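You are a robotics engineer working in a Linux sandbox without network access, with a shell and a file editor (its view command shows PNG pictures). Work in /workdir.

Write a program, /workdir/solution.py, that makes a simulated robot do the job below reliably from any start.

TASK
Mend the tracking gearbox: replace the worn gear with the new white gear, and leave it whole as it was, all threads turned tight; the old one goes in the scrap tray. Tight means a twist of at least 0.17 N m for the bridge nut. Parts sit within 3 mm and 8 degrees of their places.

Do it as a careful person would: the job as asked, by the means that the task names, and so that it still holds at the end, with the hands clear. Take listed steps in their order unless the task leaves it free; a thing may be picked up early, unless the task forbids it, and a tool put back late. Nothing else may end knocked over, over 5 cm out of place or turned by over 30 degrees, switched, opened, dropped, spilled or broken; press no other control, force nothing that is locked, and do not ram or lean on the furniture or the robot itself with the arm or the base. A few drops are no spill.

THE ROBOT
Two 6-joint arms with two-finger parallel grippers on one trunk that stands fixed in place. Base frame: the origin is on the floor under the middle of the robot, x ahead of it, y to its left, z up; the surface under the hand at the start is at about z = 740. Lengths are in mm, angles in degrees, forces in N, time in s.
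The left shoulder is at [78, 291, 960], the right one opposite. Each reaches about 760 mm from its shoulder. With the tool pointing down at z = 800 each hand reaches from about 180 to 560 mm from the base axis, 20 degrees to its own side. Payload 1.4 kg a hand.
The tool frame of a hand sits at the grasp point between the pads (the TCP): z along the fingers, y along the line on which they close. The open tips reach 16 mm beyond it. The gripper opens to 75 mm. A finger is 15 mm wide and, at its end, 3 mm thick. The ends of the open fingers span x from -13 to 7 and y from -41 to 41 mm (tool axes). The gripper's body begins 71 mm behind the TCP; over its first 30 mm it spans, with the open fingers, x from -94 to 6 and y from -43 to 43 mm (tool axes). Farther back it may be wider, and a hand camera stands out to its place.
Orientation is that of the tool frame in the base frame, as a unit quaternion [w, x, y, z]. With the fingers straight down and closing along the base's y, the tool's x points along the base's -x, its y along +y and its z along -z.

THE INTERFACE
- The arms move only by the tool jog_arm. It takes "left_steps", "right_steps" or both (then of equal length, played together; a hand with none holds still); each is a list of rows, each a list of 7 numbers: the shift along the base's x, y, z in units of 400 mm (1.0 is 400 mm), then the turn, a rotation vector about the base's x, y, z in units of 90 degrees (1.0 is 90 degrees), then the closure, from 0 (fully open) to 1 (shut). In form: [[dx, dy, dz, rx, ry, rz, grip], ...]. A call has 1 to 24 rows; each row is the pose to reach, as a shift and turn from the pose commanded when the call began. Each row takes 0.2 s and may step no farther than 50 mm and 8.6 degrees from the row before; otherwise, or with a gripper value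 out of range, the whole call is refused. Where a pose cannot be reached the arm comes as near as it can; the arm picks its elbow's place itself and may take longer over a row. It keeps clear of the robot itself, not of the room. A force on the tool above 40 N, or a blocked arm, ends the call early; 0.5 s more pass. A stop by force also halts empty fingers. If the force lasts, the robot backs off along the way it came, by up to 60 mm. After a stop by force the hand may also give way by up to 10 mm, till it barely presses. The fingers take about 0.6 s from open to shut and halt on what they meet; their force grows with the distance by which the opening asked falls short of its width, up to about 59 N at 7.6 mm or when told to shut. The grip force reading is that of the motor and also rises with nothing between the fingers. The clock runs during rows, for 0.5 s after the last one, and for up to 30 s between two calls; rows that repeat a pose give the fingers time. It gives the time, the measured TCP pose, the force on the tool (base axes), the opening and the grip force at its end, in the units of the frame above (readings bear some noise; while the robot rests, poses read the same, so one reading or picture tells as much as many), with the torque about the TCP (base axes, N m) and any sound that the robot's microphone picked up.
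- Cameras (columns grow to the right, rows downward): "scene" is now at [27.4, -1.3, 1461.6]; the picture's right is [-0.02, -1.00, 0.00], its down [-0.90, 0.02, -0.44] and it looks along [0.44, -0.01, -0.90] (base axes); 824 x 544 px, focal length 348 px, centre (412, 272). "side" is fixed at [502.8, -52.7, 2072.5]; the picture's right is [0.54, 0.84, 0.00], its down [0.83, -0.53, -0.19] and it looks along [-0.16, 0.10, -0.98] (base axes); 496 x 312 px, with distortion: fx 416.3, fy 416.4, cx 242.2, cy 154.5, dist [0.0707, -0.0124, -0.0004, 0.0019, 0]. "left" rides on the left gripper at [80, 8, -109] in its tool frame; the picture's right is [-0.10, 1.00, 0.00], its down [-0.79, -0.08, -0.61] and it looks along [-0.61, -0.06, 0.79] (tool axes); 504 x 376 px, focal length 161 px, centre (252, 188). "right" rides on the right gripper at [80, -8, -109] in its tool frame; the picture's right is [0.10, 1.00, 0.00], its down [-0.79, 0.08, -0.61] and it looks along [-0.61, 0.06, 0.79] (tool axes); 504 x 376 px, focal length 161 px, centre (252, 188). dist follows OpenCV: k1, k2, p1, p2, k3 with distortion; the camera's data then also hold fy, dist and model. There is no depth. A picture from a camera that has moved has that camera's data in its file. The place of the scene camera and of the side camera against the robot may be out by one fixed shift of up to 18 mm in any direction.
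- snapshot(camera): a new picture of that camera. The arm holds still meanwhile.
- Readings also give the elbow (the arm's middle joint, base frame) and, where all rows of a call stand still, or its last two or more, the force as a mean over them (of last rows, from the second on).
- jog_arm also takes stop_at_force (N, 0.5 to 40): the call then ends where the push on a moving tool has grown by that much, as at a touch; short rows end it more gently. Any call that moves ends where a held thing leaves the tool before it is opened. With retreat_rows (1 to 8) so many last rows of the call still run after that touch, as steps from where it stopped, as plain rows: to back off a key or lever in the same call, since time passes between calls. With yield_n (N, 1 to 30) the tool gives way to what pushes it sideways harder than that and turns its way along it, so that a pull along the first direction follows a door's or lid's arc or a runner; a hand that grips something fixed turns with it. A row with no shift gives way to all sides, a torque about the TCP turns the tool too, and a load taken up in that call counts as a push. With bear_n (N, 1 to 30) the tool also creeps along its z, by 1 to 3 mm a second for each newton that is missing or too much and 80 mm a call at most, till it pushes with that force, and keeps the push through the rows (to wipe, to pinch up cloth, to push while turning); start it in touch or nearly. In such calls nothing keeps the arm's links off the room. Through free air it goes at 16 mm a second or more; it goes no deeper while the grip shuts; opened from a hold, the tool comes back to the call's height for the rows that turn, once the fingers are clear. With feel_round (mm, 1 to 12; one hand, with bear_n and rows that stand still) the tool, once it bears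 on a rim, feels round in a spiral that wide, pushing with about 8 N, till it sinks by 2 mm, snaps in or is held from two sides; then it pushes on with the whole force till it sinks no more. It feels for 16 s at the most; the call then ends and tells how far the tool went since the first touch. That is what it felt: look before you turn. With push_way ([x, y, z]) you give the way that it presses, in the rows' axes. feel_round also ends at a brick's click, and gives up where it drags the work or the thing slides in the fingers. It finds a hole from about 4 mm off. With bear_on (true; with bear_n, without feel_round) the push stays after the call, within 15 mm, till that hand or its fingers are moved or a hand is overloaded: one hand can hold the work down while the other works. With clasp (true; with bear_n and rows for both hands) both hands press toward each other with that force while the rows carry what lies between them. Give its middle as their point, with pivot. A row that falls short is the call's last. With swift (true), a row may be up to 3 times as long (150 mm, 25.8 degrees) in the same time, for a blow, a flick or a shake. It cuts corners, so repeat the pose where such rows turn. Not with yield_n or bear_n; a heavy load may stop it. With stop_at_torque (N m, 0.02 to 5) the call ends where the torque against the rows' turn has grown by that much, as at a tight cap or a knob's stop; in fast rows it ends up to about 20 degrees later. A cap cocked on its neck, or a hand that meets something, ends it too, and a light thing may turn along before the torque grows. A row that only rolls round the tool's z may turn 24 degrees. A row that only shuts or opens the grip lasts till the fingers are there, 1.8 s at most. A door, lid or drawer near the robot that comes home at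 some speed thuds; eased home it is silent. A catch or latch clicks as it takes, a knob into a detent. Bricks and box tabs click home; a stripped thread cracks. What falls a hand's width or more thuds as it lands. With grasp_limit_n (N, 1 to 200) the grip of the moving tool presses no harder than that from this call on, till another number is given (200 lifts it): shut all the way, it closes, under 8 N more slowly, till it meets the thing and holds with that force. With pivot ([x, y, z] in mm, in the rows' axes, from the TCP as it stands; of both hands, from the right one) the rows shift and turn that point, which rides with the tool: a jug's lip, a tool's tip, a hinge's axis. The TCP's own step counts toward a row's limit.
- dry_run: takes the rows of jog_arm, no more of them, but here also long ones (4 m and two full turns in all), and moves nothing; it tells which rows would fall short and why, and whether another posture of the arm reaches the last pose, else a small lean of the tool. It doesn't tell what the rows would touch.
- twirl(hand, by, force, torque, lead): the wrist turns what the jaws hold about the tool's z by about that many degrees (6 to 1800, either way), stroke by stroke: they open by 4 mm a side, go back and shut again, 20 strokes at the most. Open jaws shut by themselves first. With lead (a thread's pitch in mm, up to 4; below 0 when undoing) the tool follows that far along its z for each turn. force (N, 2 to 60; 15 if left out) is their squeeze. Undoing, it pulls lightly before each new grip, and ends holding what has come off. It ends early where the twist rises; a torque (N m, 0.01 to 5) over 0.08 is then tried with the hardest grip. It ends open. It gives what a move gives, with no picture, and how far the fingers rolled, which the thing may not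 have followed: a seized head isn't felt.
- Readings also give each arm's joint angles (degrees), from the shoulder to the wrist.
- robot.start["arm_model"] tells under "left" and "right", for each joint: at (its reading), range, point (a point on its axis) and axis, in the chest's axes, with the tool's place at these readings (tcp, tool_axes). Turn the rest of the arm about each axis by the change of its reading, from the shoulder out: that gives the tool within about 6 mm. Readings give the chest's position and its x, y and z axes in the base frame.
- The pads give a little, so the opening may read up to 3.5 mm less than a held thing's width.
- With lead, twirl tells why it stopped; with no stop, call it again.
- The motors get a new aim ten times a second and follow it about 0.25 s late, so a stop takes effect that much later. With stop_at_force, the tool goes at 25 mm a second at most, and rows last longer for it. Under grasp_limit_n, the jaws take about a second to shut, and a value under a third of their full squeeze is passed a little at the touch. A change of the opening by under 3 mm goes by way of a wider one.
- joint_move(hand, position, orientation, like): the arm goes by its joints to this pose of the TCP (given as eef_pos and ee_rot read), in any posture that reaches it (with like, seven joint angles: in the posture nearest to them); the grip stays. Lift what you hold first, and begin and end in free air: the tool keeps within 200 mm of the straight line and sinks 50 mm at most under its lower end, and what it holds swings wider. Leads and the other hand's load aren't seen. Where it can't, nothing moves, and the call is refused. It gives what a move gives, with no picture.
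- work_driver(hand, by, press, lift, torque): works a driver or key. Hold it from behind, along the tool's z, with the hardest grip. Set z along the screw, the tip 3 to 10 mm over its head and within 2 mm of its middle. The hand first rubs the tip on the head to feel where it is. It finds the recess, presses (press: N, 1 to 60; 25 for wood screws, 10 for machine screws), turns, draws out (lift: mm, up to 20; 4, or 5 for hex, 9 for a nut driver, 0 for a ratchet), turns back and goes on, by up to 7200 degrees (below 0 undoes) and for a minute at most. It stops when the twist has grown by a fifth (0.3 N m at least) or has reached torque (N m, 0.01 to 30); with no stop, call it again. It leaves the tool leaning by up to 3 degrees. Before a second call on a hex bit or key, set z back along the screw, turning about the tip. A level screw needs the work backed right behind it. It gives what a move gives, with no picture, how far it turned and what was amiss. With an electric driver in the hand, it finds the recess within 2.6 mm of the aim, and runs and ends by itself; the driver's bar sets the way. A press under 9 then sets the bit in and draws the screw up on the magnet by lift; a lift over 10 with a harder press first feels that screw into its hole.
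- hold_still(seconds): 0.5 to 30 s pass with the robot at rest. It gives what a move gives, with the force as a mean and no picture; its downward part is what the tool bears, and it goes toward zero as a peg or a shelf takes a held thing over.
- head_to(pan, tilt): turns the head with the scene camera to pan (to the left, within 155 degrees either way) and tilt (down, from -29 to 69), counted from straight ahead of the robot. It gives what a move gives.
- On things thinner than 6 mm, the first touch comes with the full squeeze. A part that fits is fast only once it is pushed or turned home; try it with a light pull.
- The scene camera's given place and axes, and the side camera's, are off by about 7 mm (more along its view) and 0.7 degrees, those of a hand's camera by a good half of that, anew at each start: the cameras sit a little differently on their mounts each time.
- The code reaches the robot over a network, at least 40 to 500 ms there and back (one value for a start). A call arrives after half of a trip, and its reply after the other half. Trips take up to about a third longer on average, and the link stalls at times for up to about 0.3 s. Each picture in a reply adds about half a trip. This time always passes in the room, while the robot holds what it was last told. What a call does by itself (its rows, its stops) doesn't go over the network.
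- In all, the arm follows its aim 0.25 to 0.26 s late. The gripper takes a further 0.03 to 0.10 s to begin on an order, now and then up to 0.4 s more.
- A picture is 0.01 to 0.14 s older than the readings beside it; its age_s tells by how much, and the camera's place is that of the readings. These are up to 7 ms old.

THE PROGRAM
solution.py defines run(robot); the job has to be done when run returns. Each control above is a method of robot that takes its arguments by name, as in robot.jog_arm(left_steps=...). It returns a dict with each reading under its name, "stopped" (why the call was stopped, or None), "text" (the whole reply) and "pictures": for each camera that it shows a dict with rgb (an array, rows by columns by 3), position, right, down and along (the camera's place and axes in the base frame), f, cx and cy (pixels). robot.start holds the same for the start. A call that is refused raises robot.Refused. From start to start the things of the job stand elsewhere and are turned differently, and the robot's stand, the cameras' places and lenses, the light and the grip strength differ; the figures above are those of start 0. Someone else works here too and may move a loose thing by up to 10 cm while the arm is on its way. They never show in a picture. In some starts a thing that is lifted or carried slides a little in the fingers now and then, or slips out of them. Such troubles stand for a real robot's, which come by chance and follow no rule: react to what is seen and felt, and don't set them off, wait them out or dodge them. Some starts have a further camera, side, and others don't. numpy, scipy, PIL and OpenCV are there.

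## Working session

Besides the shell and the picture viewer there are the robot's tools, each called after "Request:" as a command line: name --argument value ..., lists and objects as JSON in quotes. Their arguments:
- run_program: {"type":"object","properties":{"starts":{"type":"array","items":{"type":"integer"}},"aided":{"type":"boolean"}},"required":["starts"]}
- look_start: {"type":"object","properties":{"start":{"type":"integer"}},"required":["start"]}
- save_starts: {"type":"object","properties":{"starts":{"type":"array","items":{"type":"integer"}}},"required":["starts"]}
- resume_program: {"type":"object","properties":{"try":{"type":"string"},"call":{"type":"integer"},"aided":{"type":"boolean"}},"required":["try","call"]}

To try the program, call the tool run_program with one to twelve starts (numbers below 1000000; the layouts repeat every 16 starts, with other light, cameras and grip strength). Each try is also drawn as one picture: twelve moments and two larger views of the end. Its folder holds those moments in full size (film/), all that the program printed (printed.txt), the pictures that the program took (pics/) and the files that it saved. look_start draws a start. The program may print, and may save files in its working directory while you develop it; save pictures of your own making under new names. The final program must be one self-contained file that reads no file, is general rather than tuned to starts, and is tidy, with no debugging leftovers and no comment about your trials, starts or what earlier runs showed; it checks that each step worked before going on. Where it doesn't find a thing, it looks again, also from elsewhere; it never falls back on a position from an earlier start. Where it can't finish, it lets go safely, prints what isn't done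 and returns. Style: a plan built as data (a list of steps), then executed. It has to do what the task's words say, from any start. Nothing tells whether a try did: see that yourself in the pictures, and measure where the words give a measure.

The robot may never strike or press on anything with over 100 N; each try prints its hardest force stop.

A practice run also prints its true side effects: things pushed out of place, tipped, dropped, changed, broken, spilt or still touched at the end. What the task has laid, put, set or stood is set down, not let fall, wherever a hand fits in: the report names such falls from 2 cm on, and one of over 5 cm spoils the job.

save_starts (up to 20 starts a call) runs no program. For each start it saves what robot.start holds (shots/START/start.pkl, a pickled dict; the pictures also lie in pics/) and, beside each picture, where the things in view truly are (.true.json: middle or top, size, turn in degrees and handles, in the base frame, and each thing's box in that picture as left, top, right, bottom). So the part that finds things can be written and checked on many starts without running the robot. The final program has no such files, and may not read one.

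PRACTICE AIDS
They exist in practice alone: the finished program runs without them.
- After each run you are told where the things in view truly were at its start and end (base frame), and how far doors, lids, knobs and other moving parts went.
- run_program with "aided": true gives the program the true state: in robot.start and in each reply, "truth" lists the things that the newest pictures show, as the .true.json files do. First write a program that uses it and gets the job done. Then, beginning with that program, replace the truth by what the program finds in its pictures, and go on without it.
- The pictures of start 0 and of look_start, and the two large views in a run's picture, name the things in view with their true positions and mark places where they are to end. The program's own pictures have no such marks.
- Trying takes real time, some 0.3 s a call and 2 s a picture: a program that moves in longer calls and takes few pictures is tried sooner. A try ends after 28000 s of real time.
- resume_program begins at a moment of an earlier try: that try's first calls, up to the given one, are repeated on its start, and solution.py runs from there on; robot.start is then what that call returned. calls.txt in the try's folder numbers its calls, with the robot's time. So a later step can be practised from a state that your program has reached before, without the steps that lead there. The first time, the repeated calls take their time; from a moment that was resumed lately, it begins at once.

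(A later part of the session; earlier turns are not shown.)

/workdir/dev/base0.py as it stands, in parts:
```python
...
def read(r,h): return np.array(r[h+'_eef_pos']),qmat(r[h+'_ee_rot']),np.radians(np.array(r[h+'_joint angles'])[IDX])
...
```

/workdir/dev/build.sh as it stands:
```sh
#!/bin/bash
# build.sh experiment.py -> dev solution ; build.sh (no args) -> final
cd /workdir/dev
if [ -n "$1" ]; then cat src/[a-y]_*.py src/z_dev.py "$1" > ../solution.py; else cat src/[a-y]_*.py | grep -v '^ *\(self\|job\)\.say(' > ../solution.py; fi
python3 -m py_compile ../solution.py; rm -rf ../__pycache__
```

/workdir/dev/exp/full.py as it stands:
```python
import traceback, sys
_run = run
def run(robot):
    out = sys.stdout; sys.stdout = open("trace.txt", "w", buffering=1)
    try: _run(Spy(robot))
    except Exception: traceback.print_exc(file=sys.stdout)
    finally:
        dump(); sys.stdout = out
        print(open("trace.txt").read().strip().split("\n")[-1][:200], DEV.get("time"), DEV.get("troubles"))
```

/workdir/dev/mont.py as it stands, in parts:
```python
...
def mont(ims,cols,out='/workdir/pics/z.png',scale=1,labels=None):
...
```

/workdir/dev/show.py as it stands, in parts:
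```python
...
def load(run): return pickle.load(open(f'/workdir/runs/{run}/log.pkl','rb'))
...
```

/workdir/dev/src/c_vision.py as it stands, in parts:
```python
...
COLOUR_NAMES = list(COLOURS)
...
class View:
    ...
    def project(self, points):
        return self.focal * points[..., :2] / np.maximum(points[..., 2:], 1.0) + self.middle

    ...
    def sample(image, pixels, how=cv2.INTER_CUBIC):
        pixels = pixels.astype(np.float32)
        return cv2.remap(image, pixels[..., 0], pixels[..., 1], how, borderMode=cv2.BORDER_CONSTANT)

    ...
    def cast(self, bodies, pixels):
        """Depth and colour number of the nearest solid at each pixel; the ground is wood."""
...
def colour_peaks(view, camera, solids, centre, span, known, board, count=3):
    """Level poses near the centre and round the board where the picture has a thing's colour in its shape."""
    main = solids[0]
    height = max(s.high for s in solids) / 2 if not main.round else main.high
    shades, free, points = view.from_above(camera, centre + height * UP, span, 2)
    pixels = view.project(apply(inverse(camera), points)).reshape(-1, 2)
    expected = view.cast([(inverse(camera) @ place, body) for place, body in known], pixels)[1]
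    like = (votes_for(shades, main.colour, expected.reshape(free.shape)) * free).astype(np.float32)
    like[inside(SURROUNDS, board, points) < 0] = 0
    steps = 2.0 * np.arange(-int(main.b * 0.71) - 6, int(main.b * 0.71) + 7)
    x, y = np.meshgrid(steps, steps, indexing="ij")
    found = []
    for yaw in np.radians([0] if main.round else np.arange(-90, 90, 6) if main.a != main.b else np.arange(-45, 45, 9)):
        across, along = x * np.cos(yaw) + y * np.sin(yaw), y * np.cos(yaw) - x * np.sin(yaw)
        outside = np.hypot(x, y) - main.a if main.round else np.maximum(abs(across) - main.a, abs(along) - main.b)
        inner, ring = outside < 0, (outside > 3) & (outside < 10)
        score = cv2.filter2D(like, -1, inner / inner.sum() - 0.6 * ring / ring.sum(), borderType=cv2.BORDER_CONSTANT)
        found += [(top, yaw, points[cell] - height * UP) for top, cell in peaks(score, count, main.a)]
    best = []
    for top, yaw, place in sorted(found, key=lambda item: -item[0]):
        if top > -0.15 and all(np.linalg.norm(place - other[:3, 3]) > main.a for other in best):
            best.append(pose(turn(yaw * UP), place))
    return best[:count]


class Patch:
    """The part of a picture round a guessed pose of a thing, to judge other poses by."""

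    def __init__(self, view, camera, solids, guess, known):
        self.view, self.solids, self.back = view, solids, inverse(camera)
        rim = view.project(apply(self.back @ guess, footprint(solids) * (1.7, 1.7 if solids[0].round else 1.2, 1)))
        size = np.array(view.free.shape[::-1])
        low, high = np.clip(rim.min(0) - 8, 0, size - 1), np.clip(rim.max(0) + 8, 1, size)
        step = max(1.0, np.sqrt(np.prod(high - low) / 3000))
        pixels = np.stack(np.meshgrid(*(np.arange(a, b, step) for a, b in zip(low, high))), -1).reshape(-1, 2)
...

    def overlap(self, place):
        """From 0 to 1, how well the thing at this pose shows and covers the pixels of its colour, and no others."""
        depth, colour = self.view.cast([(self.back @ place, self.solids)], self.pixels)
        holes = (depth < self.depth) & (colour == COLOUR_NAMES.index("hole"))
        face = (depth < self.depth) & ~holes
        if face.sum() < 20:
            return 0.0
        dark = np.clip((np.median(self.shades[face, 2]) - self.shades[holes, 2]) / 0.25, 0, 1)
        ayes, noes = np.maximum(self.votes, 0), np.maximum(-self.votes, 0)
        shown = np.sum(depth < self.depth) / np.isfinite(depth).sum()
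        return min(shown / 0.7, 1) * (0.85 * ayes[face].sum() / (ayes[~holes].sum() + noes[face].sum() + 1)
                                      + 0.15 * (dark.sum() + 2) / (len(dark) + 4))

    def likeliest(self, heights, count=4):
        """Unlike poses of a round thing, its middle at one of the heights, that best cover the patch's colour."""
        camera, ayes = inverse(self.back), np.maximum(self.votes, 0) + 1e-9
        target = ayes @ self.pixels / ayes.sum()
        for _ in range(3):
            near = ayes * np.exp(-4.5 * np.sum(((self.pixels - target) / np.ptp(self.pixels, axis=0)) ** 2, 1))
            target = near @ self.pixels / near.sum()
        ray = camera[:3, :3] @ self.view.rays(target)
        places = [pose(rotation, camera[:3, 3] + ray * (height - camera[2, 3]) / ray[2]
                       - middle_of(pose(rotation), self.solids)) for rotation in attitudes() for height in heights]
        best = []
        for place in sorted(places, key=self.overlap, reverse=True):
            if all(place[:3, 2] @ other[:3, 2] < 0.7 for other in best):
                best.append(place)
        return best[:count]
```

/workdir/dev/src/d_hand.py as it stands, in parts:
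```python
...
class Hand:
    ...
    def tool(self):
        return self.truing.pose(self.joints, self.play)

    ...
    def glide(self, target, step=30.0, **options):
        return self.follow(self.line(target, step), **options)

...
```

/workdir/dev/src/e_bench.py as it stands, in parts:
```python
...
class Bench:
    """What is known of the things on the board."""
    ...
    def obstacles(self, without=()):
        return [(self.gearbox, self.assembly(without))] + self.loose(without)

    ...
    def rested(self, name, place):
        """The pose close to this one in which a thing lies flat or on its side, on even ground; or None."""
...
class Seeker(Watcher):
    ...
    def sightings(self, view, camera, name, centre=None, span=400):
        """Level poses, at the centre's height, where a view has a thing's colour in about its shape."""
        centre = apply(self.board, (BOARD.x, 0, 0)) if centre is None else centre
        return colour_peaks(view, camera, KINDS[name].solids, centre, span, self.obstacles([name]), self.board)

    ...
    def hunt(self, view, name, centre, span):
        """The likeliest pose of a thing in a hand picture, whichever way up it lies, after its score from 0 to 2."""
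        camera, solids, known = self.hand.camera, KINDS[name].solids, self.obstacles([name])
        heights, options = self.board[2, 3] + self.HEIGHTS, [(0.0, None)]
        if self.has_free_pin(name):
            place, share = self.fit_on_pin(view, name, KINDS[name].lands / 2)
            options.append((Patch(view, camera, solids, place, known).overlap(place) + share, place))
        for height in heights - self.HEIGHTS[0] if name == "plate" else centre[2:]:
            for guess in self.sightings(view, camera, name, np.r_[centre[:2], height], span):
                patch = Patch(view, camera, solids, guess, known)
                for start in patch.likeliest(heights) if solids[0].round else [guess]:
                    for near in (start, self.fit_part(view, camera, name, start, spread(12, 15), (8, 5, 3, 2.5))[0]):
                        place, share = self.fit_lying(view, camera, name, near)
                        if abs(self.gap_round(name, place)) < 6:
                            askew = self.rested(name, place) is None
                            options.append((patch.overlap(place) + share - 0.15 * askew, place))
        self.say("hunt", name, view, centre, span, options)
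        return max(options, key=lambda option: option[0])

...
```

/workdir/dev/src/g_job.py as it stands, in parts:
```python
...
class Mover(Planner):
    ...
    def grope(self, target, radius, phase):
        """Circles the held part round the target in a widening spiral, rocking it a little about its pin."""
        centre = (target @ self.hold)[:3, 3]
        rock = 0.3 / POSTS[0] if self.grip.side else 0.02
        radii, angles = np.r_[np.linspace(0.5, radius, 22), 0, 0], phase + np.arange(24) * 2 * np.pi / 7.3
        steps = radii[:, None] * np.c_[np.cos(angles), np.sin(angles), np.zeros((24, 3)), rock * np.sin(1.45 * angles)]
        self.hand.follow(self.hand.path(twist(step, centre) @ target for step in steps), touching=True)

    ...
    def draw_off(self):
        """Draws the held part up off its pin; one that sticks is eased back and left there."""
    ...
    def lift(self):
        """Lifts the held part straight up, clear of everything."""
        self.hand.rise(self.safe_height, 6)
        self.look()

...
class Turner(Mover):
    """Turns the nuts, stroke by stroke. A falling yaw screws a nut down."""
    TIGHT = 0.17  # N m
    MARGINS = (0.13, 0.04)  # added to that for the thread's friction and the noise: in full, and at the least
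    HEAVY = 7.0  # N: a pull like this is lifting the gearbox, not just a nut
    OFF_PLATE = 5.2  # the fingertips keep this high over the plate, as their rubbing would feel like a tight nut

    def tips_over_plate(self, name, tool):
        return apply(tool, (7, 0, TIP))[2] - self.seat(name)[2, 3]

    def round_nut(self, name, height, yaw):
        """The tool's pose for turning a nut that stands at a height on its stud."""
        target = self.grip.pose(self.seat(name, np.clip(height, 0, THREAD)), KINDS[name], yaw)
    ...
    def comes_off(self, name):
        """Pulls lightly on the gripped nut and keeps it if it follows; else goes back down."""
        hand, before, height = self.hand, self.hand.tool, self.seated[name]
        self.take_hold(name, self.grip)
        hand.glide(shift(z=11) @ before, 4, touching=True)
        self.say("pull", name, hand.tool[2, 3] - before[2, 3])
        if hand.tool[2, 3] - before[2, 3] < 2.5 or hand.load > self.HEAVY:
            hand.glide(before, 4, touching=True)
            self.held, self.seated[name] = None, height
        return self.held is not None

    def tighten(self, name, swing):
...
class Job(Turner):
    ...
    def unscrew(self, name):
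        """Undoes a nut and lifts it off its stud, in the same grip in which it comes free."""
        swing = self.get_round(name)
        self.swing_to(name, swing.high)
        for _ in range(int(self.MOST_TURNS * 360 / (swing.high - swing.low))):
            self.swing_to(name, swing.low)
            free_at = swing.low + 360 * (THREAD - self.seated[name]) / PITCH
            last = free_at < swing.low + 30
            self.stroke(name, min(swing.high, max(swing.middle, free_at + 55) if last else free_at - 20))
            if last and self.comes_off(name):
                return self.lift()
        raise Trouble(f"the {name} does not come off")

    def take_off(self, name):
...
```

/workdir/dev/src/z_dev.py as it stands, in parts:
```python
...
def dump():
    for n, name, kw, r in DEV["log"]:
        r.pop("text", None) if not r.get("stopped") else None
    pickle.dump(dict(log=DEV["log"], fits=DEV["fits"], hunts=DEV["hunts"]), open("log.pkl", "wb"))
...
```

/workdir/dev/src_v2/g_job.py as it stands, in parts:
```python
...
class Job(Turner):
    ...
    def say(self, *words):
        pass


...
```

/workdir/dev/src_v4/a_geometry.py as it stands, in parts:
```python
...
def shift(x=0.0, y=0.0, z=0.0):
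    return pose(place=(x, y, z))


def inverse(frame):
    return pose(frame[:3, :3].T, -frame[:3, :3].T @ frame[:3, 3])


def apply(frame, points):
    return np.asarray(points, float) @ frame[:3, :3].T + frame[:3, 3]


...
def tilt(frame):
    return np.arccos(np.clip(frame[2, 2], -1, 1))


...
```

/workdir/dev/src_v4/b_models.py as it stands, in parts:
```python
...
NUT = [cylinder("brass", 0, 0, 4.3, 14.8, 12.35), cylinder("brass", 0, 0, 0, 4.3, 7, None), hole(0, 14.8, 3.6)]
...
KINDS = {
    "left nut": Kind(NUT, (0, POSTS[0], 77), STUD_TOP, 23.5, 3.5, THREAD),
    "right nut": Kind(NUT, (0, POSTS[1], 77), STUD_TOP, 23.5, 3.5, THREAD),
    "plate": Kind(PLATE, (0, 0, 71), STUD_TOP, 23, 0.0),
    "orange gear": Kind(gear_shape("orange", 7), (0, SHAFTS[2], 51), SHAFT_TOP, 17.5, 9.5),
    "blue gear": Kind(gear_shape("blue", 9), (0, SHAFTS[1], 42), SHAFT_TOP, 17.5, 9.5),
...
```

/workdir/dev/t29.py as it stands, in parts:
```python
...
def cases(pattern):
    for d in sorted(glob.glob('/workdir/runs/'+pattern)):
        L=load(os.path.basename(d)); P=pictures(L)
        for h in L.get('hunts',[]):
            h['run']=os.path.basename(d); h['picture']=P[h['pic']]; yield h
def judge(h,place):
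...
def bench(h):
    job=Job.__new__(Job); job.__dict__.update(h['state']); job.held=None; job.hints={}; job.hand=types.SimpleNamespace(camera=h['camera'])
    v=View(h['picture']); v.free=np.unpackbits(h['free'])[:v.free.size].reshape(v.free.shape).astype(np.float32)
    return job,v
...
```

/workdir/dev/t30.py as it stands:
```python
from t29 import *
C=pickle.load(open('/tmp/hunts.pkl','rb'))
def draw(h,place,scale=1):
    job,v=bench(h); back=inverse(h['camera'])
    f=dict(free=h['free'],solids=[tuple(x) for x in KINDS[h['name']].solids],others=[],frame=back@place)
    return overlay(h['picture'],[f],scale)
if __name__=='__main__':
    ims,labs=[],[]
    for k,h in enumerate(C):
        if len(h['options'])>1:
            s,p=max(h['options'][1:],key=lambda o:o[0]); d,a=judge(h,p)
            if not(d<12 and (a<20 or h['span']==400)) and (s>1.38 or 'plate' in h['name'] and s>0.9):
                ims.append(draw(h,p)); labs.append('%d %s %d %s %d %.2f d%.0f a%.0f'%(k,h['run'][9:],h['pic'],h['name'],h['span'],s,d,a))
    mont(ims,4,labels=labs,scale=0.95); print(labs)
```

```bash
cd /workdir/dev; python3 - <<'EOF'
p='src/c_vision.py'; s=open(p).read()
s=s.replace('''class Patch:
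''','''def wrong_end(view, frame):
    """From 0 to 1, how surely a nut shows the other end than at this pose: its top looks even, its collar does not."""
    facing = -frame[:3, 2] @ frame[:3, 3] / np.linalg.norm(frame[:3, 3])
    ring = [(radius * np.cos(angle), radius * np.sin(angle), NUT[0].high if facing > 0 else NUT[0].low)
            for radius in (6, 7.5, 9) for angle in np.radians(np.arange(0, 360, 15))]
    uneven = np.std(view.sample(view.shades, view.project(apply(frame, ring))[None], cv2.INTER_LINEAR)[..., 2])
    return (abs(facing) > 0.45) * np.clip(0.5 + np.sign(facing) * (uneven - 0.031) / 0.02, 0, 1)


class Patch:
''')
open(p,'w').write(s)
p='src/e_bench.py'; s=open(p).read()
s=s.replace('''                            askew = self.rested(name, place) is None
                            options.append((patch.overlap(place) + share - 0.15 * askew, place))
''','''                            askew = self.rested(name, place) is None
                            flipped = solids is NUT and wrong_end(view, inverse(camera) @ place)
                            options.append((patch.overlap(place) + share - 0.15 * askew - 0.3 * flipped, place))
''')
open(p,'w').write(s)
p='src/g_job.py'; s=open(p).read()
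s=s.replace('''        hand.glide(shift(z=11) @ before, 4, touching=True)
        self.say("pull", name, hand.tool[2, 3] - before[2, 3])
        if hand.tool[2, 3] - before[2, 3] < 2.5 or hand.load > self.HEAVY:
''','''        hand.glide(shift(z=11) @ before, 4, touching=True)
        self.say("pull", name, hand.tool[2, 3] - before[2, 3])
        if hand.tool[2, 3] - before[2, 3] < 5 and hand.load < self.HEAVY:
            self.grope(shift(z=12) @ before, 3, 0)
            self.say("pull", name, hand.tool[2, 3] - before[2, 3], "groped")
        if hand.tool[2, 3] - before[2, 3] < 3 or hand.load > self.HEAVY:
''')
s=s.replace('''            if last and self.comes_off(name):
                return self.lift()
''','''            if last and self.comes_off(name):
                self.draw_off()
                return self.lift()
''')
s=s.replace("HEAVY = 7.0 ","HEAVY = 7.5 ")
open(p,'w').write(s)
EOF
cat > t41.py <<'EOF'
from t29 import *
from multiprocessing import Pool
C=[h for p in ('015_*','016_*','018_*') for h in cases(p) if 'nut' in h['name'] and len(h['options'])>1 and h['span']==70]
C=[h for k,h in enumerate(C) if h['run']!='015_start8' or k%4==0]
def one(k):
    h=C[k]; job,v=bench(h); s,p=job.hunt(v,h['name'],h['centre'],h['span'])
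    s0,p0=max(h['options'][1:],key=lambda o:o[0])
    if p is None: return k,s,999,0,0,s0,*judge(h,p0)
    return (k,s,*judge(h,p),np.degrees(tilt(p)),s0,*judge(h,p0))
if __name__=='__main__':
    with Pool(2) as pool: R=pool.map(one,range(len(C)),4)
    ok=lambda d,a: d<12 and a<20
    print('new good',sum(ok(r[2],r[3]) for r in R),'old good',sum(ok(r[6],r[7]) for r in R),'of',len(R))
    for r in R:
        if not ok(r[2],r[3]) and r[1]>1 or ok(r[6],r[7]) and r[1]<r[5]-0.1: print(C[r[0]]['run'],C[r[0]]['pic'],'new %.2f d%.0f a%.0f tilt %.0f | old %.2f d%.0f a%.0f'%r[1:])
EOF
timeout 570 python3 -u t41.py
```

```text
new good 34 old good 31 of 55
015_start10 228 new 1.79 d4 a0 tilt 0 | old 1.91 d4 a0
015_start10 430 new 1.31 d8 a90 tilt 90 | old 1.43 d3 a180
015_start6 124 new 1.59 d2 a0 tilt 180 | old 1.70 d2 a0
015_start6 437 new 0.98 d7 a52 tilt 142 | old 1.83 d2 a0
015_start6 535 new 1.47 d1 a1 tilt 1 | old 1.62 d1 a1
015_start8 425 new 1.02 d902 a55 tilt 125 | old 1.23 d898 a132
015_start8 574 new 1.03 d900 a128 tilt 52 | old 1.14 d899 a144
018_start19 644 new 1.49 d5 a90 tilt 90 | old 1.49 d5 a90
018_start19 649 new 1.46 d7 a90 tilt 90 | old 1.46 d7 a90
018_start19 665 new 1.53 d5 a90 tilt 90 | old 1.53 d5 a90
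018_start19 670 new 1.43 d4 a27 tilt 153 | old 1.43 d4 a27
018_start20 599 new 1.32 d7 a90 tilt 90 | old 1.45 d3 a180
018_start27 187 new 1.25 d14 a82 tilt 98 | old 1.25 d14 a82
018_start27 207 new 1.15 d13 a47 tilt 133 | old 1.15 d13 a47
018_start27 220 new 1.04 d8 a90 tilt 90 | old 1.04 d8 a90
```

```bash
cd /workdir/dev; grep -n "wrong_end" src/*.py; grep -n "groped\|HEAVY\|draw_off" src/g_job.py
cat > t42.py <<'EOF'
from t29 import *
from t30 import draw
ims=[]
for run,pic in (('015_start6',437),('015_start10',430),('018_start20',599),('018_start19',644),('018_start19',670),('015_start6',535)):
    h=[h for h in cases(run) if h['pic']==pic][0]; job,v=bench(h); name=h['name']; S=KINDS[name].solids
    T=[(np.array(t['centre'])-h['chassis'],t['tilt']) for t in h['truth'] if 'centre' in t and t['name']=='bridge nut']
    print(run,pic,T,'sightings',[apply(inverse(job.gearbox),g[:3,3]).round() for g in job.sightings(v,h['camera'],name,h['centre'],h['span'])])
    opts=[]; Bench.say=lambda s,l,name,*w: opts.extend(w[-1]) if l=='hunt' else None
    s,p=job.hunt(v,name,h['centre'],h['span'])
    for s1,p1 in sorted(opts[1:],key=lambda o:-o[0])[:5]:
        print('   %.2f'%s1,apply(inverse(job.gearbox)@p1,(0,0,7.4)).round(),'tilt %.0f'%np.degrees(tilt(p1)),'overlap %.2f wrong %.2f'%(Patch(v,h['camera'],S,p1,job.obstacles([name])).overlap(p1),wrong_end(v,inverse(h['camera'])@p1)))
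    c=3*v.project(apply(inverse(h['camera'])@p,(0,0,7.4)))
    ims.append(draw(h,p,3).crop((int(c[0]-120),int(c[1]-120),int(c[0]+120),int(c[1]+120))))
mont(ims,6)
EOF
timeout 500 python3 -u t42.py
```

```text
src/c_vision.py:293:def wrong_end(view, frame):
src/e_bench.py:334:                            flipped = solids is NUT and wrong_end(view, inverse(camera) @ place)
78:    def draw_off(self):
98:            self.draw_off()
167:            self.draw_off()
175:    HEAVY = 7.5  # N: a pull like this is lifting the gearbox, not just a nut
231:        if hand.tool[2, 3] - before[2, 3] < 5 and hand.load < self.HEAVY:
233:            self.say("pull", name, hand.tool[2, 3] - before[2, 3], "groped")
234:        if hand.tool[2, 3] - before[2, 3] < 3 or hand.load > self.HEAVY:
293:                self.draw_off()
015_start6 437 [(array([  0., 105.,  84.]), 0), (array([-115.,   61.,   13.]), 90)] sightings [array([-116.,   66.,   -0.]), array([-75., 156.,  -0.]), array([-53., 166.,  -0.])]
   0.98 [-108.   62.   13.] tilt 142 overlap 0.35 wrong 0.00
   0.96 [-112.   66.   12.] tilt 90 overlap 0.34 wrong 0.00
   0.95 [-110.   62.    9.] tilt 107 overlap 0.41 wrong 0.00
   0.93 [-106.   61.   10.] tilt 121 overlap 0.41 wrong 0.00
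   0.86 [-113.   66.   12.] tilt 90 overlap 0.29 wrong 0.00
015_start10 430 [(array([  0., 104.,  84.]), 0), (array([101., -32.,   7.]), 0)] sightings [array([ 92., -26.,   0.]), array([79., 37.,  0.]), array([  32., -103.,    0.])]
   1.31 [ 95. -30.  12.] tilt 90 overlap 0.70 wrong 0.00
   1.31 [ 95. -30.  12.] tilt 90 overlap 0.68 wrong 0.00
   1.19 [ 94. -27.  12.] tilt 90 overlap 0.59 wrong 0.00
   1.09 [103. -34.   8.] tilt 180 overlap 0.76 wrong 1.00
   1.08 [ 96. -29.  12.] tilt 90 overlap 0.61 wrong 0.00
018_start20 599 [(array([  2., 105.,  84.]), 0), (array([-100.,   45.,    7.]), 0)] sightings [array([-105.,   45.,    0.]), array([-60.,  78.,   0.]), array([-107.,  -15.,    0.])]
   1.32 [-104.   47.   12.] tilt 90 overlap 0.67 wrong 0.00
   1.28 [-104.   46.   12.] tilt 90 overlap 0.64 wrong 0.00
   1.27 [-105.   45.   12.] tilt 90 overlap 0.65 wrong 0.00
   1.17 [-101.   44.   11.] tilt 126 overlap 0.65 wrong 0.00
   1.17 [-105.   45.   12.] tilt 90 overlap 0.63 wrong 0.00
018_start19 644 [(array([-51., 145.,   7.]), 180), (array([-104.,  -38.,    7.]), 0)] sightings [array([-54., 144.,  -0.]), array([-82., 205.,  -0.]), array([-123.,   77.,   -0.])]
   1.49 [-52. 145.  12.] tilt 90 overlap 0.64 wrong 0.00
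   1.33 [-52. 146.  12.] tilt 90 overlap 0.62 wrong 0.00
   1.11 [-51. 149.   9.] tilt 130 overlap 0.63 wrong 0.00
   1.09 [-48. 146.  10.] tilt 132 overlap 0.56 wrong 0.00
   0.98 [-51. 147.   7.] tilt 0 overlap 0.62 wrong 1.00
018_start19 670 [(array([-51., 145.,   7.]), 180), (array([-104.,  -38.,    7.]), 0)] sightings [array([-53., 151.,  -0.]), array([-100.,   91.,   -0.]), array([ 21., 114.,  -0.])]
   1.43 [-51. 147.  10.] tilt 153 overlap 0.63 wrong 0.00
   1.39 [-53. 150.  12.] tilt 90 overlap 0.62 wrong 0.00
   1.31 [-52. 147.   7.] tilt 180 overlap 0.69 wrong 0.39
   1.30 [-53. 147.  10.] tilt 135 overlap 0.66 wrong 0.00
   1.25 [-53. 147.  10.] tilt 139 overlap 0.62 wrong 0.00
015_start6 535 [(array([  0., 105.,  84.]), 0), (array([-10.,  -4.,  84.]), 0)] sightings [array([-13.,  -3.,  75.]), array([43., 29., 75.]), array([-15., -63.,  75.])]
   1.47 [-9. -5. 83.] tilt 1 overlap 0.81 wrong 0.00
   1.45 [-9. -4. 84.] tilt 1 overlap 0.82 wrong 0.00
   1.35 [-11.  -3.  85.] tilt 62 overlap 0.74 wrong 0.00
   1.34 [-11.  -3.  85.] tilt 62 overlap 0.72 wrong 0.00
   1.22 [-8. -3. 84.] tilt 105 overlap 0.69 wrong 0.00
```

View /workdir/pics/z.png

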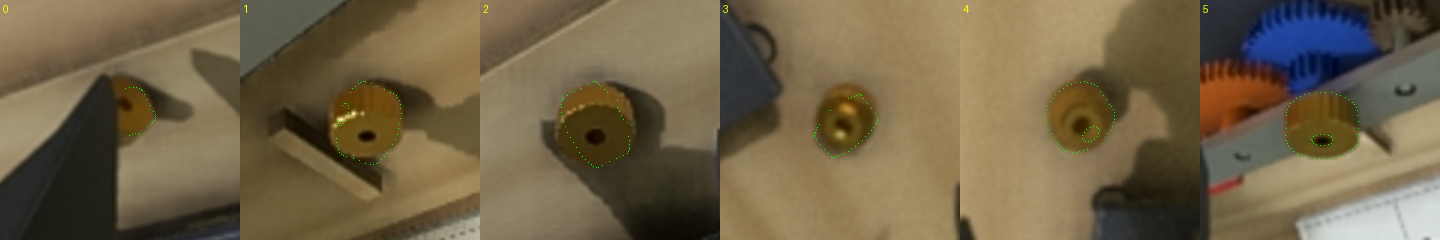

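```bash
cd /workdir/dev; python3 - <<'EOF'
p='src/c_vision.py'; s=open(p).read()
old=s[s.index('        best = []\n        for place in sorted(places, key=self.overlap'):]
new='''        places.sort(key=self.overlap, reverse=True)
        best = [next(place for place in places if way * place[2, 2] > 0.99) for way in (1, -1)]
        for place in places:
            if all(place[:3, 2] @ other[:3, 2] < 0.7 for other in best):
                best.append(place)
        return best[:count]


'''
s=s.replace(old,new).replace('''def likeliest(self, heights, count=4):
        """Unlike poses of a round thing, its middle at one of the heights, that best cover the patch's colour."""''','''def likeliest(self, heights, count=5):
        """Poses of a round thing, its middle at one of the heights, that cover the patch's colour: flat and askew."""''')
open(p,'w').write(s)
EOF
tail -c 300 src/c_vision.py | cat -A | tail -5; tail -c 100 src_v4/c_vision.py | cat -A | tail -4
cat > t43.py <<'EOF'
from t29 import *
from multiprocessing import Pool
C=[h for p in ('015_*','016_*','018_*') for h in cases(p) if 'nut' in h['name'] and len(h['options'])>1]
C=[h for k,h in enumerate(C) if h['run']!='015_start8' or k%5==0]
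def one(k):
    h=C[k]; job,v=bench(h); name=h['name']; S=KINDS[name].solids; opts=[]; cam=h['camera']
    Bench.say=lambda s,l,name,*w: opts.extend(w[-1]) if l=='hunt' else None
    patches=[]; orig=Patch.overlap
    def spy(s,p):
        r=orig(s,p)
        if sys._getframe(1).f_code.co_name=='hunt': patches.append((s,p,r))
        return r
    Patch.overlap=spy
    job.hunt(v,name,h['centre'],h['span']); Patch.overlap=orig
    out=[]
    for (sc,p),(P,_,ov) in zip(opts[1:],patches):
        depth,colour=v.cast([(P.back@p,S)],P.pixels); shown=depth<P.depth; holes=shown&(colour==COLOUR_NAMES.index('hole'))
        d,a=judge(h,p)
        out.append(dict(score=sc,overlap=ov,d=d,a=a,tilt=np.degrees(tilt(p)),askew=job.rested(name,p) is None,L=P.shades[shown,2],holes=holes[shown],votes=P.votes[shown],px=P.pixels[shown],facing=-(P.back@p)[:3,2]@(P.back@p)[:3,3]/np.linalg.norm((P.back@p)[:3,3]),wrong=wrong_end(v,P.back@p)))
    return h['run'],h['pic'],h['span'],out
if __name__=='__main__':
    with Pool(2) as pool: R=pool.map(one,range(len(C)),4)
    pickle.dump(R,open('/tmp/cands.pkl','wb')); print(len(R))
EOF
timeout 570 python3 -u t43.py
cat > t44.py <<'EOF'
import pickle,numpy as np
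R=pickle.load(open('/tmp/cands.pkl','rb'))
ok=lambda o:o['d']<12 and o['a']<20
def report(f,label,verbose=False):
    for span in (70,400):
        n=g=0; margins=[]; tops=[]
        for run,pic,sp,O in R:
            if sp!=span or not any(map(ok,O)): continue
            good=max(f(o) for o in O if ok(o)); bad=max([f(o) for o in O if not ok(o)]+[0]); n+=1; g+=good>bad; margins.append(good-bad); tops.append(good)
            if verbose and span==70 and good<bad+0.03:
                b=max((o for o in O if not ok(o)),key=f); print('    ',run,pic,'good %.2f bad %.2f tilt %.0f d %.0f a %.0f'%(good,bad,b['tilt'],b['d'],b['a']))
        false=[max(map(f,O)) for run,pic,sp,O in R if sp==span and O and not any(o['d']<15 for o in O)]
        print(label,span,'%d/%d'%(g,n),'margin q10/50 %.2f %.2f'%tuple(np.percentile(margins,[10,50])),'top q10/50 %.2f %.2f'%tuple(np.percentile(tops,[10,50])),'false',np.round(sorted(false)[-3:],2))
def explained(o,lo=0.08,wid=0.15,c=2):
    if len(o['L'])<20: return 0
    d=np.clip((np.median(o['L'])-o['L']-lo)/wid,0,1)
    return (d[o['holes']].sum()+0.3*c)/(d.sum()+c)
report(lambda o:o['score'],'now',True)
for w in (0.2,0.4):
    for lo,wid in ((0.05,0.15),(0.1,0.15),(0.08,0.08)):
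        report(lambda o:o['score']+w*(explained(o,lo,wid)-0.3),'w%.1f lo%.2f wid%.2f'%(w,lo,wid))
EOF
python3 t44.py
```

```text
            if all(place[:3, 2] @ other[:3, 2] < 0.7 for other in best):$
                best.append(place)$
        return best[:count]$
$
$
her[:3, 2] < 0.7 for other in best):$
                best.append(place)$
        return best[:count]$
109
     015_start6 437 good 0.96 bad 1.30 tilt 180 d 11 a 90
     018_start19 644 good 1.45 bad 1.49 tilt 90 d 5 a 90
     018_start19 649 good 1.39 bad 1.46 tilt 90 d 7 a 90
     018_start19 665 good 1.39 bad 1.53 tilt 90 d 5 a 90
     018_start19 670 good 1.31 bad 1.43 tilt 153 d 4 a 27
     018_start27 148 good 1.03 bad 1.20 tilt 124 d 5 a 56
     018_start27 187 good 1.00 bad 1.29 tilt 129 d 15 a 51
now 70 37/44 margin q10/50 -0.10 0.27 top q10/50 1.33 1.59 false [0.73 0.77 0.79]
now 400 17/34 margin q10/50 -0.19 0.01 top q10/50 1.18 1.39 false [0.88 0.97 0.97]
w0.2 lo0.05 wid0.15 70 38/44 margin q10/50 -0.03 0.35 top q10/50 1.35 1.60 false [0.74 0.74 0.82]
w0.2 lo0.05 wid0.15 400 22/34 margin q10/50 -0.10 0.10 top q10/50 1.16 1.42 false [0.83 0.92 0.92]
w0.2 lo0.10 wid0.15 70 39/44 margin q10/50 -0.01 0.36 top q10/50 1.37 1.61 false [0.73 0.74 0.83]
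w0.2 lo0.10 wid0.15 400 24/34 margin q10/50 -0.08 0.12 top q10/50 1.17 1.45 false [0.83 0.92 0.92]
w0.2 lo0.08 wid0.08 70 39/44 margin q10/50 -0.02 0.35 top q10/50 1.36 1.60 false [0.74 0.74 0.83]
w0.2 lo0.08 wid0.08 400 23/34 margin q10/50 -0.09 0.11 top q10/50 1.17 1.43 false [0.83 0.92 0.92]
w0.4 lo0.05 wid0.15 70 39/44 margin q10/50 0.00 0.40 top q10/50 1.33 1.59 false [0.68 0.85 0.93]
w0.4 lo0.05 wid0.15 400 26/34 margin q10/50 -0.04 0.17 top q10/50 1.12 1.40 false [0.88 0.89 0.9 ]
w0.4 lo0.10 wid0.15 70 40/44 margin q10/50 0.06 0.41 top q10/50 1.34 1.66 false [0.69 0.83 0.95]
w0.4 lo0.10 wid0.15 400 29/34 margin q10/50 -0.00 0.24 top q10/50 1.12 1.47 false [0.88 0.88 0.9 ]
w0.4 lo0.08 wid0.08 70 40/44 margin q10/50 0.03 0.40 top q10/50 1.33 1.60 false [0.68 0.86 0.95]
w0.4 lo0.08 wid0.08 400 29/34 margin q10/50 -0.01 0.20 top q10/50 1.12 1.43 false [0.87 0.89 0.9 ]
```

```bash
cd /workdir/dev; head -c 120 src/d_hand.py | cat -A | head -4; python3 - <<'EOF'
p='src/c_vision.py'; s=open(p).read()
a=s.index('def wrong_end'); b=s.index('class Patch:')
s=s[:a]+s[b:]
s=s.replace('''    def overlap(self, place):
        """From 0 to 1, how well the thing at this pose shows and covers the pixels of its colour, and no others."""
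        depth, colour = self.view.cast([(self.back @ place, self.solids)], self.pixels)
        holes = (depth < self.depth) & (colour == COLOUR_NAMES.index("hole"))
        face = (depth < self.depth) & ~holes
        if face.sum() < 20:
            return 0.0
        dark = np.clip((np.median(self.shades[face, 2]) - self.shades[holes, 2]) / 0.25, 0, 1)
        ayes, noes = np.maximum(self.votes, 0), np.maximum(-self.votes, 0)
        shown = np.sum(depth < self.depth) / np.isfinite(depth).sum()
        return min(shown / 0.7, 1) * (0.85 * ayes[face].sum() / (ayes[~holes].sum() + noes[face].sum() + 1)
                                      + 0.15 * (dark.sum() + 2) / (len(dark) + 4))
''','''    def cover(self, place):
        """The pixels of the thing's faces and of its holes at a pose, and the share of it that is not hidden."""
        depth, colour = self.view.cast([(self.back @ place, self.solids)], self.pixels)
        shown, holes = depth < self.depth, colour == COLOUR_NAMES.index("hole")
        return shown & ~holes, shown & holes, shown.sum() / max(np.isfinite(depth).sum(), 1)

    def overlap(self, place):
        """From 0 to 1, how well the thing at this pose shows and covers the pixels of its colour, and no others."""
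        face, holes, shown = self.cover(place)
        if face.sum() < 20:
            return 0.0
        dark = np.clip((np.median(self.shades[face, 2]) - self.shades[holes, 2]) / 0.25, 0, 1)
        ayes, noes = np.maximum(self.votes, 0), np.maximum(-self.votes, 0)
        return min(shown / 0.7, 1) * (0.85 * ayes[face].sum() / (ayes[~holes].sum() + noes[face].sum() + 1)
                                      + 0.15 * (dark.sum() + 2) / (len(dark) + 4))

    def nut_marks(self, place):
        """A nut's outline is much the same any way up. This rates a pose by where its dark hole shows,
        and by the end that faces the camera: its top looks even, its collar does not."""
        face, holes, _ = self.cover(place)
        if face.sum() < 20:
            return 0.0
        dark = np.clip((np.median(self.shades[face, 2]) - self.shades[:, 2] - 0.1) / 0.15, 0, 1)
        in_hole = (dark[holes].sum() + 0.6) / (dark[face | holes].sum() + 2)
        frame = self.back @ place
        facing = -frame[:3, 2] @ frame[:3, 3] / np.linalg.norm(frame[:3, 3])
        ring = [(radius * np.cos(angle), radius * np.sin(angle), NUT[0].high if facing > 0 else NUT[0].low)
                for radius in (6, 7.5, 9) for angle in np.radians(np.arange(0, 360, 15))]
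        shades = self.view.sample(self.view.shades, self.view.project(apply(frame, ring))[None], cv2.INTER_LINEAR)
        wrong_end = np.clip(0.5 + np.sign(facing) * (np.std(shades[..., 2]) - 0.031) / 0.02, 0, 1)
        return 0.4 * (in_hole - 0.3) - 0.3 * wrong_end * (abs(facing) > 0.45)
''')
s=s.rstrip('\n')+'\n'
open(p,'w').write(s)
p='src/e_bench.py'; s=open(p).read()
s=s.replace('''                            askew = self.rested(name, place) is None
                            flipped = solids is NUT and wrong_end(view, inverse(camera) @ place)
                            options.append((patch.overlap(place) + share - 0.15 * askew - 0.3 * flipped, place))
''','''                            options.append((patch.score(place) + share - 0.15 * (self.rested(name, place) is None), place))
''')
s=s.replace("options.append((Patch(view, camera, solids, place, known).overlap(place) + share, place))","options.append((Patch(view, camera, solids, place, known).score(place) + share, place))")
s=s.replace("after its score from 0 to 2.","after its score (2 is perfect).")
open(p,'w').write(s)
p='src/c_vision.py'; s=open(p).read()
s=s.replace('''    def likeliest(self''','''    def score(self, place):
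        return self.overlap(place) + (self.nut_marks(place) if self.solids is NUT else 0)

    def likeliest(self''')
open(p,'w').write(s)
EOF
cat > t45.py <<'EOF'
from t29 import *
from multiprocessing import Pool
C=[h for p in ('015_*','016_*','018_*') for h in cases(p) if len(h['options'])>1 and h['span']==70]
C=[h for k,h in enumerate(C) if h['run']!='015_start8' or k%5==0]
def one(k):
    h=C[k]; job,v=bench(h); t=time.time(); s,p=job.hunt(v,h['name'],h['centre'],h['span']); t=time.time()-t
    s0,p0=max(h['options'][1:],key=lambda o:o[0])
    if p is None: return k,s,999,0,0,s0,*judge(h,p0),t
    return (k,s,*judge(h,p),np.degrees(tilt(p)),s0,*judge(h,p0),t)
if __name__=='__main__':
    with Pool(2) as pool: R=pool.map(one,range(len(C)),4)
    ok=lambda d,a: d<12 and a<20
    for kind in ('nut','gear','plate'):
        Q=[r for r in R if kind in C[r[0]]['name']]
        print(kind,'new good',sum(ok(r[2],r[3]) for r in Q),'old good',sum(ok(r[6],r[7]) for r in Q),'of',len(Q),'time %.1f'%np.mean([r[8] for r in Q]))
    for r in R:
        if not ok(r[2],r[3]) and r[1]>1 or ok(r[6],r[7]) and r[1]<r[5]-0.15: print(C[r[0]]['run'],C[r[0]]['pic'],C[r[0]]['name'],'new %.2f d%.0f a%.0f tilt %.0f | old %.2f d%.0f a%.0f'%r[1:8])
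EOF
timeout 570 python3 -u t45.py
```

```text
# ---------------------------------------------------------------- arms$
$
class Chain:$
    """The kinematics of one arm, nut new good 40 old good 31 of 54 time 1.7
gear new good 40 old good 40 of 48 time 2.1
plate new good 4 old good 4 of 10 time 2.9
015_start10 191 right nut new 1.56 d4 a0 tilt 90 | old 1.75 d4 a0
015_start10 336 right nut new 1.51 d4 a0 tilt 90 | old 1.70 d4 a0
015_start11 326 plate new 1.20 d93 a2 tilt 2 | old 1.35 d93 a2
015_start3 347 plate new 1.12 d23 a15 tilt 15 | old 1.27 d23 a15
015_start5 292 white gear new 1.32 d24 a0 tilt 90 | old 1.42 d24 a0
015_start5 403 white gear new 1.17 d13 a29 tilt 0 | old 1.83 d1 a1
015_start6 314 right nut new 1.43 d5 a0 tilt 90 | old 1.64 d5 a0
015_start6 437 right nut new 1.26 d11 a90 tilt 180 | old 1.83 d2 a0
015_start7 180 white gear new 1.43 d294 a8 tilt 98 | old 1.58 d294 a8
015_start7 204 white gear new 1.14 d419 a67 tilt 23 | old 1.03 d438 a90
015_start8 536 right nut new 1.19 d899 a11 tilt 169 | old 0.23 d901 a60
015_start9 300 white gear new 1.03 d142 a90 tilt 90 | old 1.12 d136 a90
018_start19 644 left nut new 1.39 d5 a90 tilt 90 | old 1.49 d5 a90
018_start27 148 right nut new 1.08 d5 a56 tilt 124 | old 1.13 d10 a0
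018_start27 187 right nut new 1.18 d15 a51 tilt 129 | old 1.25 d14 a82
```

```bash
cd /workdir/dev; python3 - <<'EOF'
p='src/c_vision.py'; s=open(p).read()
a=s.index('        places.sort(key=self.overlap')
s=s[:a]+'''        places.sort(key=self.overlap, reverse=True)
        askew = []
        for place in places:
            if abs(place[2, 2]) < 0.99 and all(place[:3, 2] @ other[:3, 2] < 0.7 for other in askew):
                askew.append(place)
        return [next(place for place in places if way * place[2, 2] > 0.99) for way in (1, -1)] + askew[:count]
'''
s=s.replace("def likeliest(self, heights, count=5):","def likeliest(self, heights, count=4):")
open(p,'w').write(s)
EOF
timeout 570 python3 -u t45.py
```

```text
nut new good 41 old good 31 of 54 time 2.0
gear new good 41 old good 40 of 48 time 2.4
plate new good 4 old good 4 of 10 time 2.7
015_start10 191 right nut new 1.56 d4 a0 tilt 90 | old 1.75 d4 a0
015_start10 336 right nut new 1.51 d4 a0 tilt 90 | old 1.70 d4 a0
015_start11 326 plate new 1.20 d93 a2 tilt 2 | old 1.35 d93 a2
015_start3 347 plate new 1.12 d23 a15 tilt 15 | old 1.27 d23 a15
015_start5 292 white gear new 1.32 d24 a0 tilt 90 | old 1.42 d24 a0
015_start6 314 right nut new 1.43 d5 a0 tilt 90 | old 1.64 d5 a0
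015_start6 437 right nut new 1.26 d11 a90 tilt 180 | old 1.83 d2 a0
015_start7 180 white gear new 1.43 d294 a8 tilt 98 | old 1.58 d294 a8
015_start7 204 white gear new 1.14 d419 a67 tilt 23 | old 1.03 d438 a90
015_start8 536 right nut new 1.19 d899 a11 tilt 169 | old 0.23 d901 a60
015_start9 300 white gear new 1.03 d142 a90 tilt 90 | old 1.12 d136 a90
018_start19 644 left nut new 1.39 d5 a90 tilt 90 | old 1.49 d5 a90
018_start27 187 right nut new 1.14 d14 a82 tilt 98 | old 1.25 d14 a82
```

```bash
cd /workdir/dev; rm -rf src_v5; cp -r src src_v5; ./build.sh exp/full.py && echo built
```

```text
built
```

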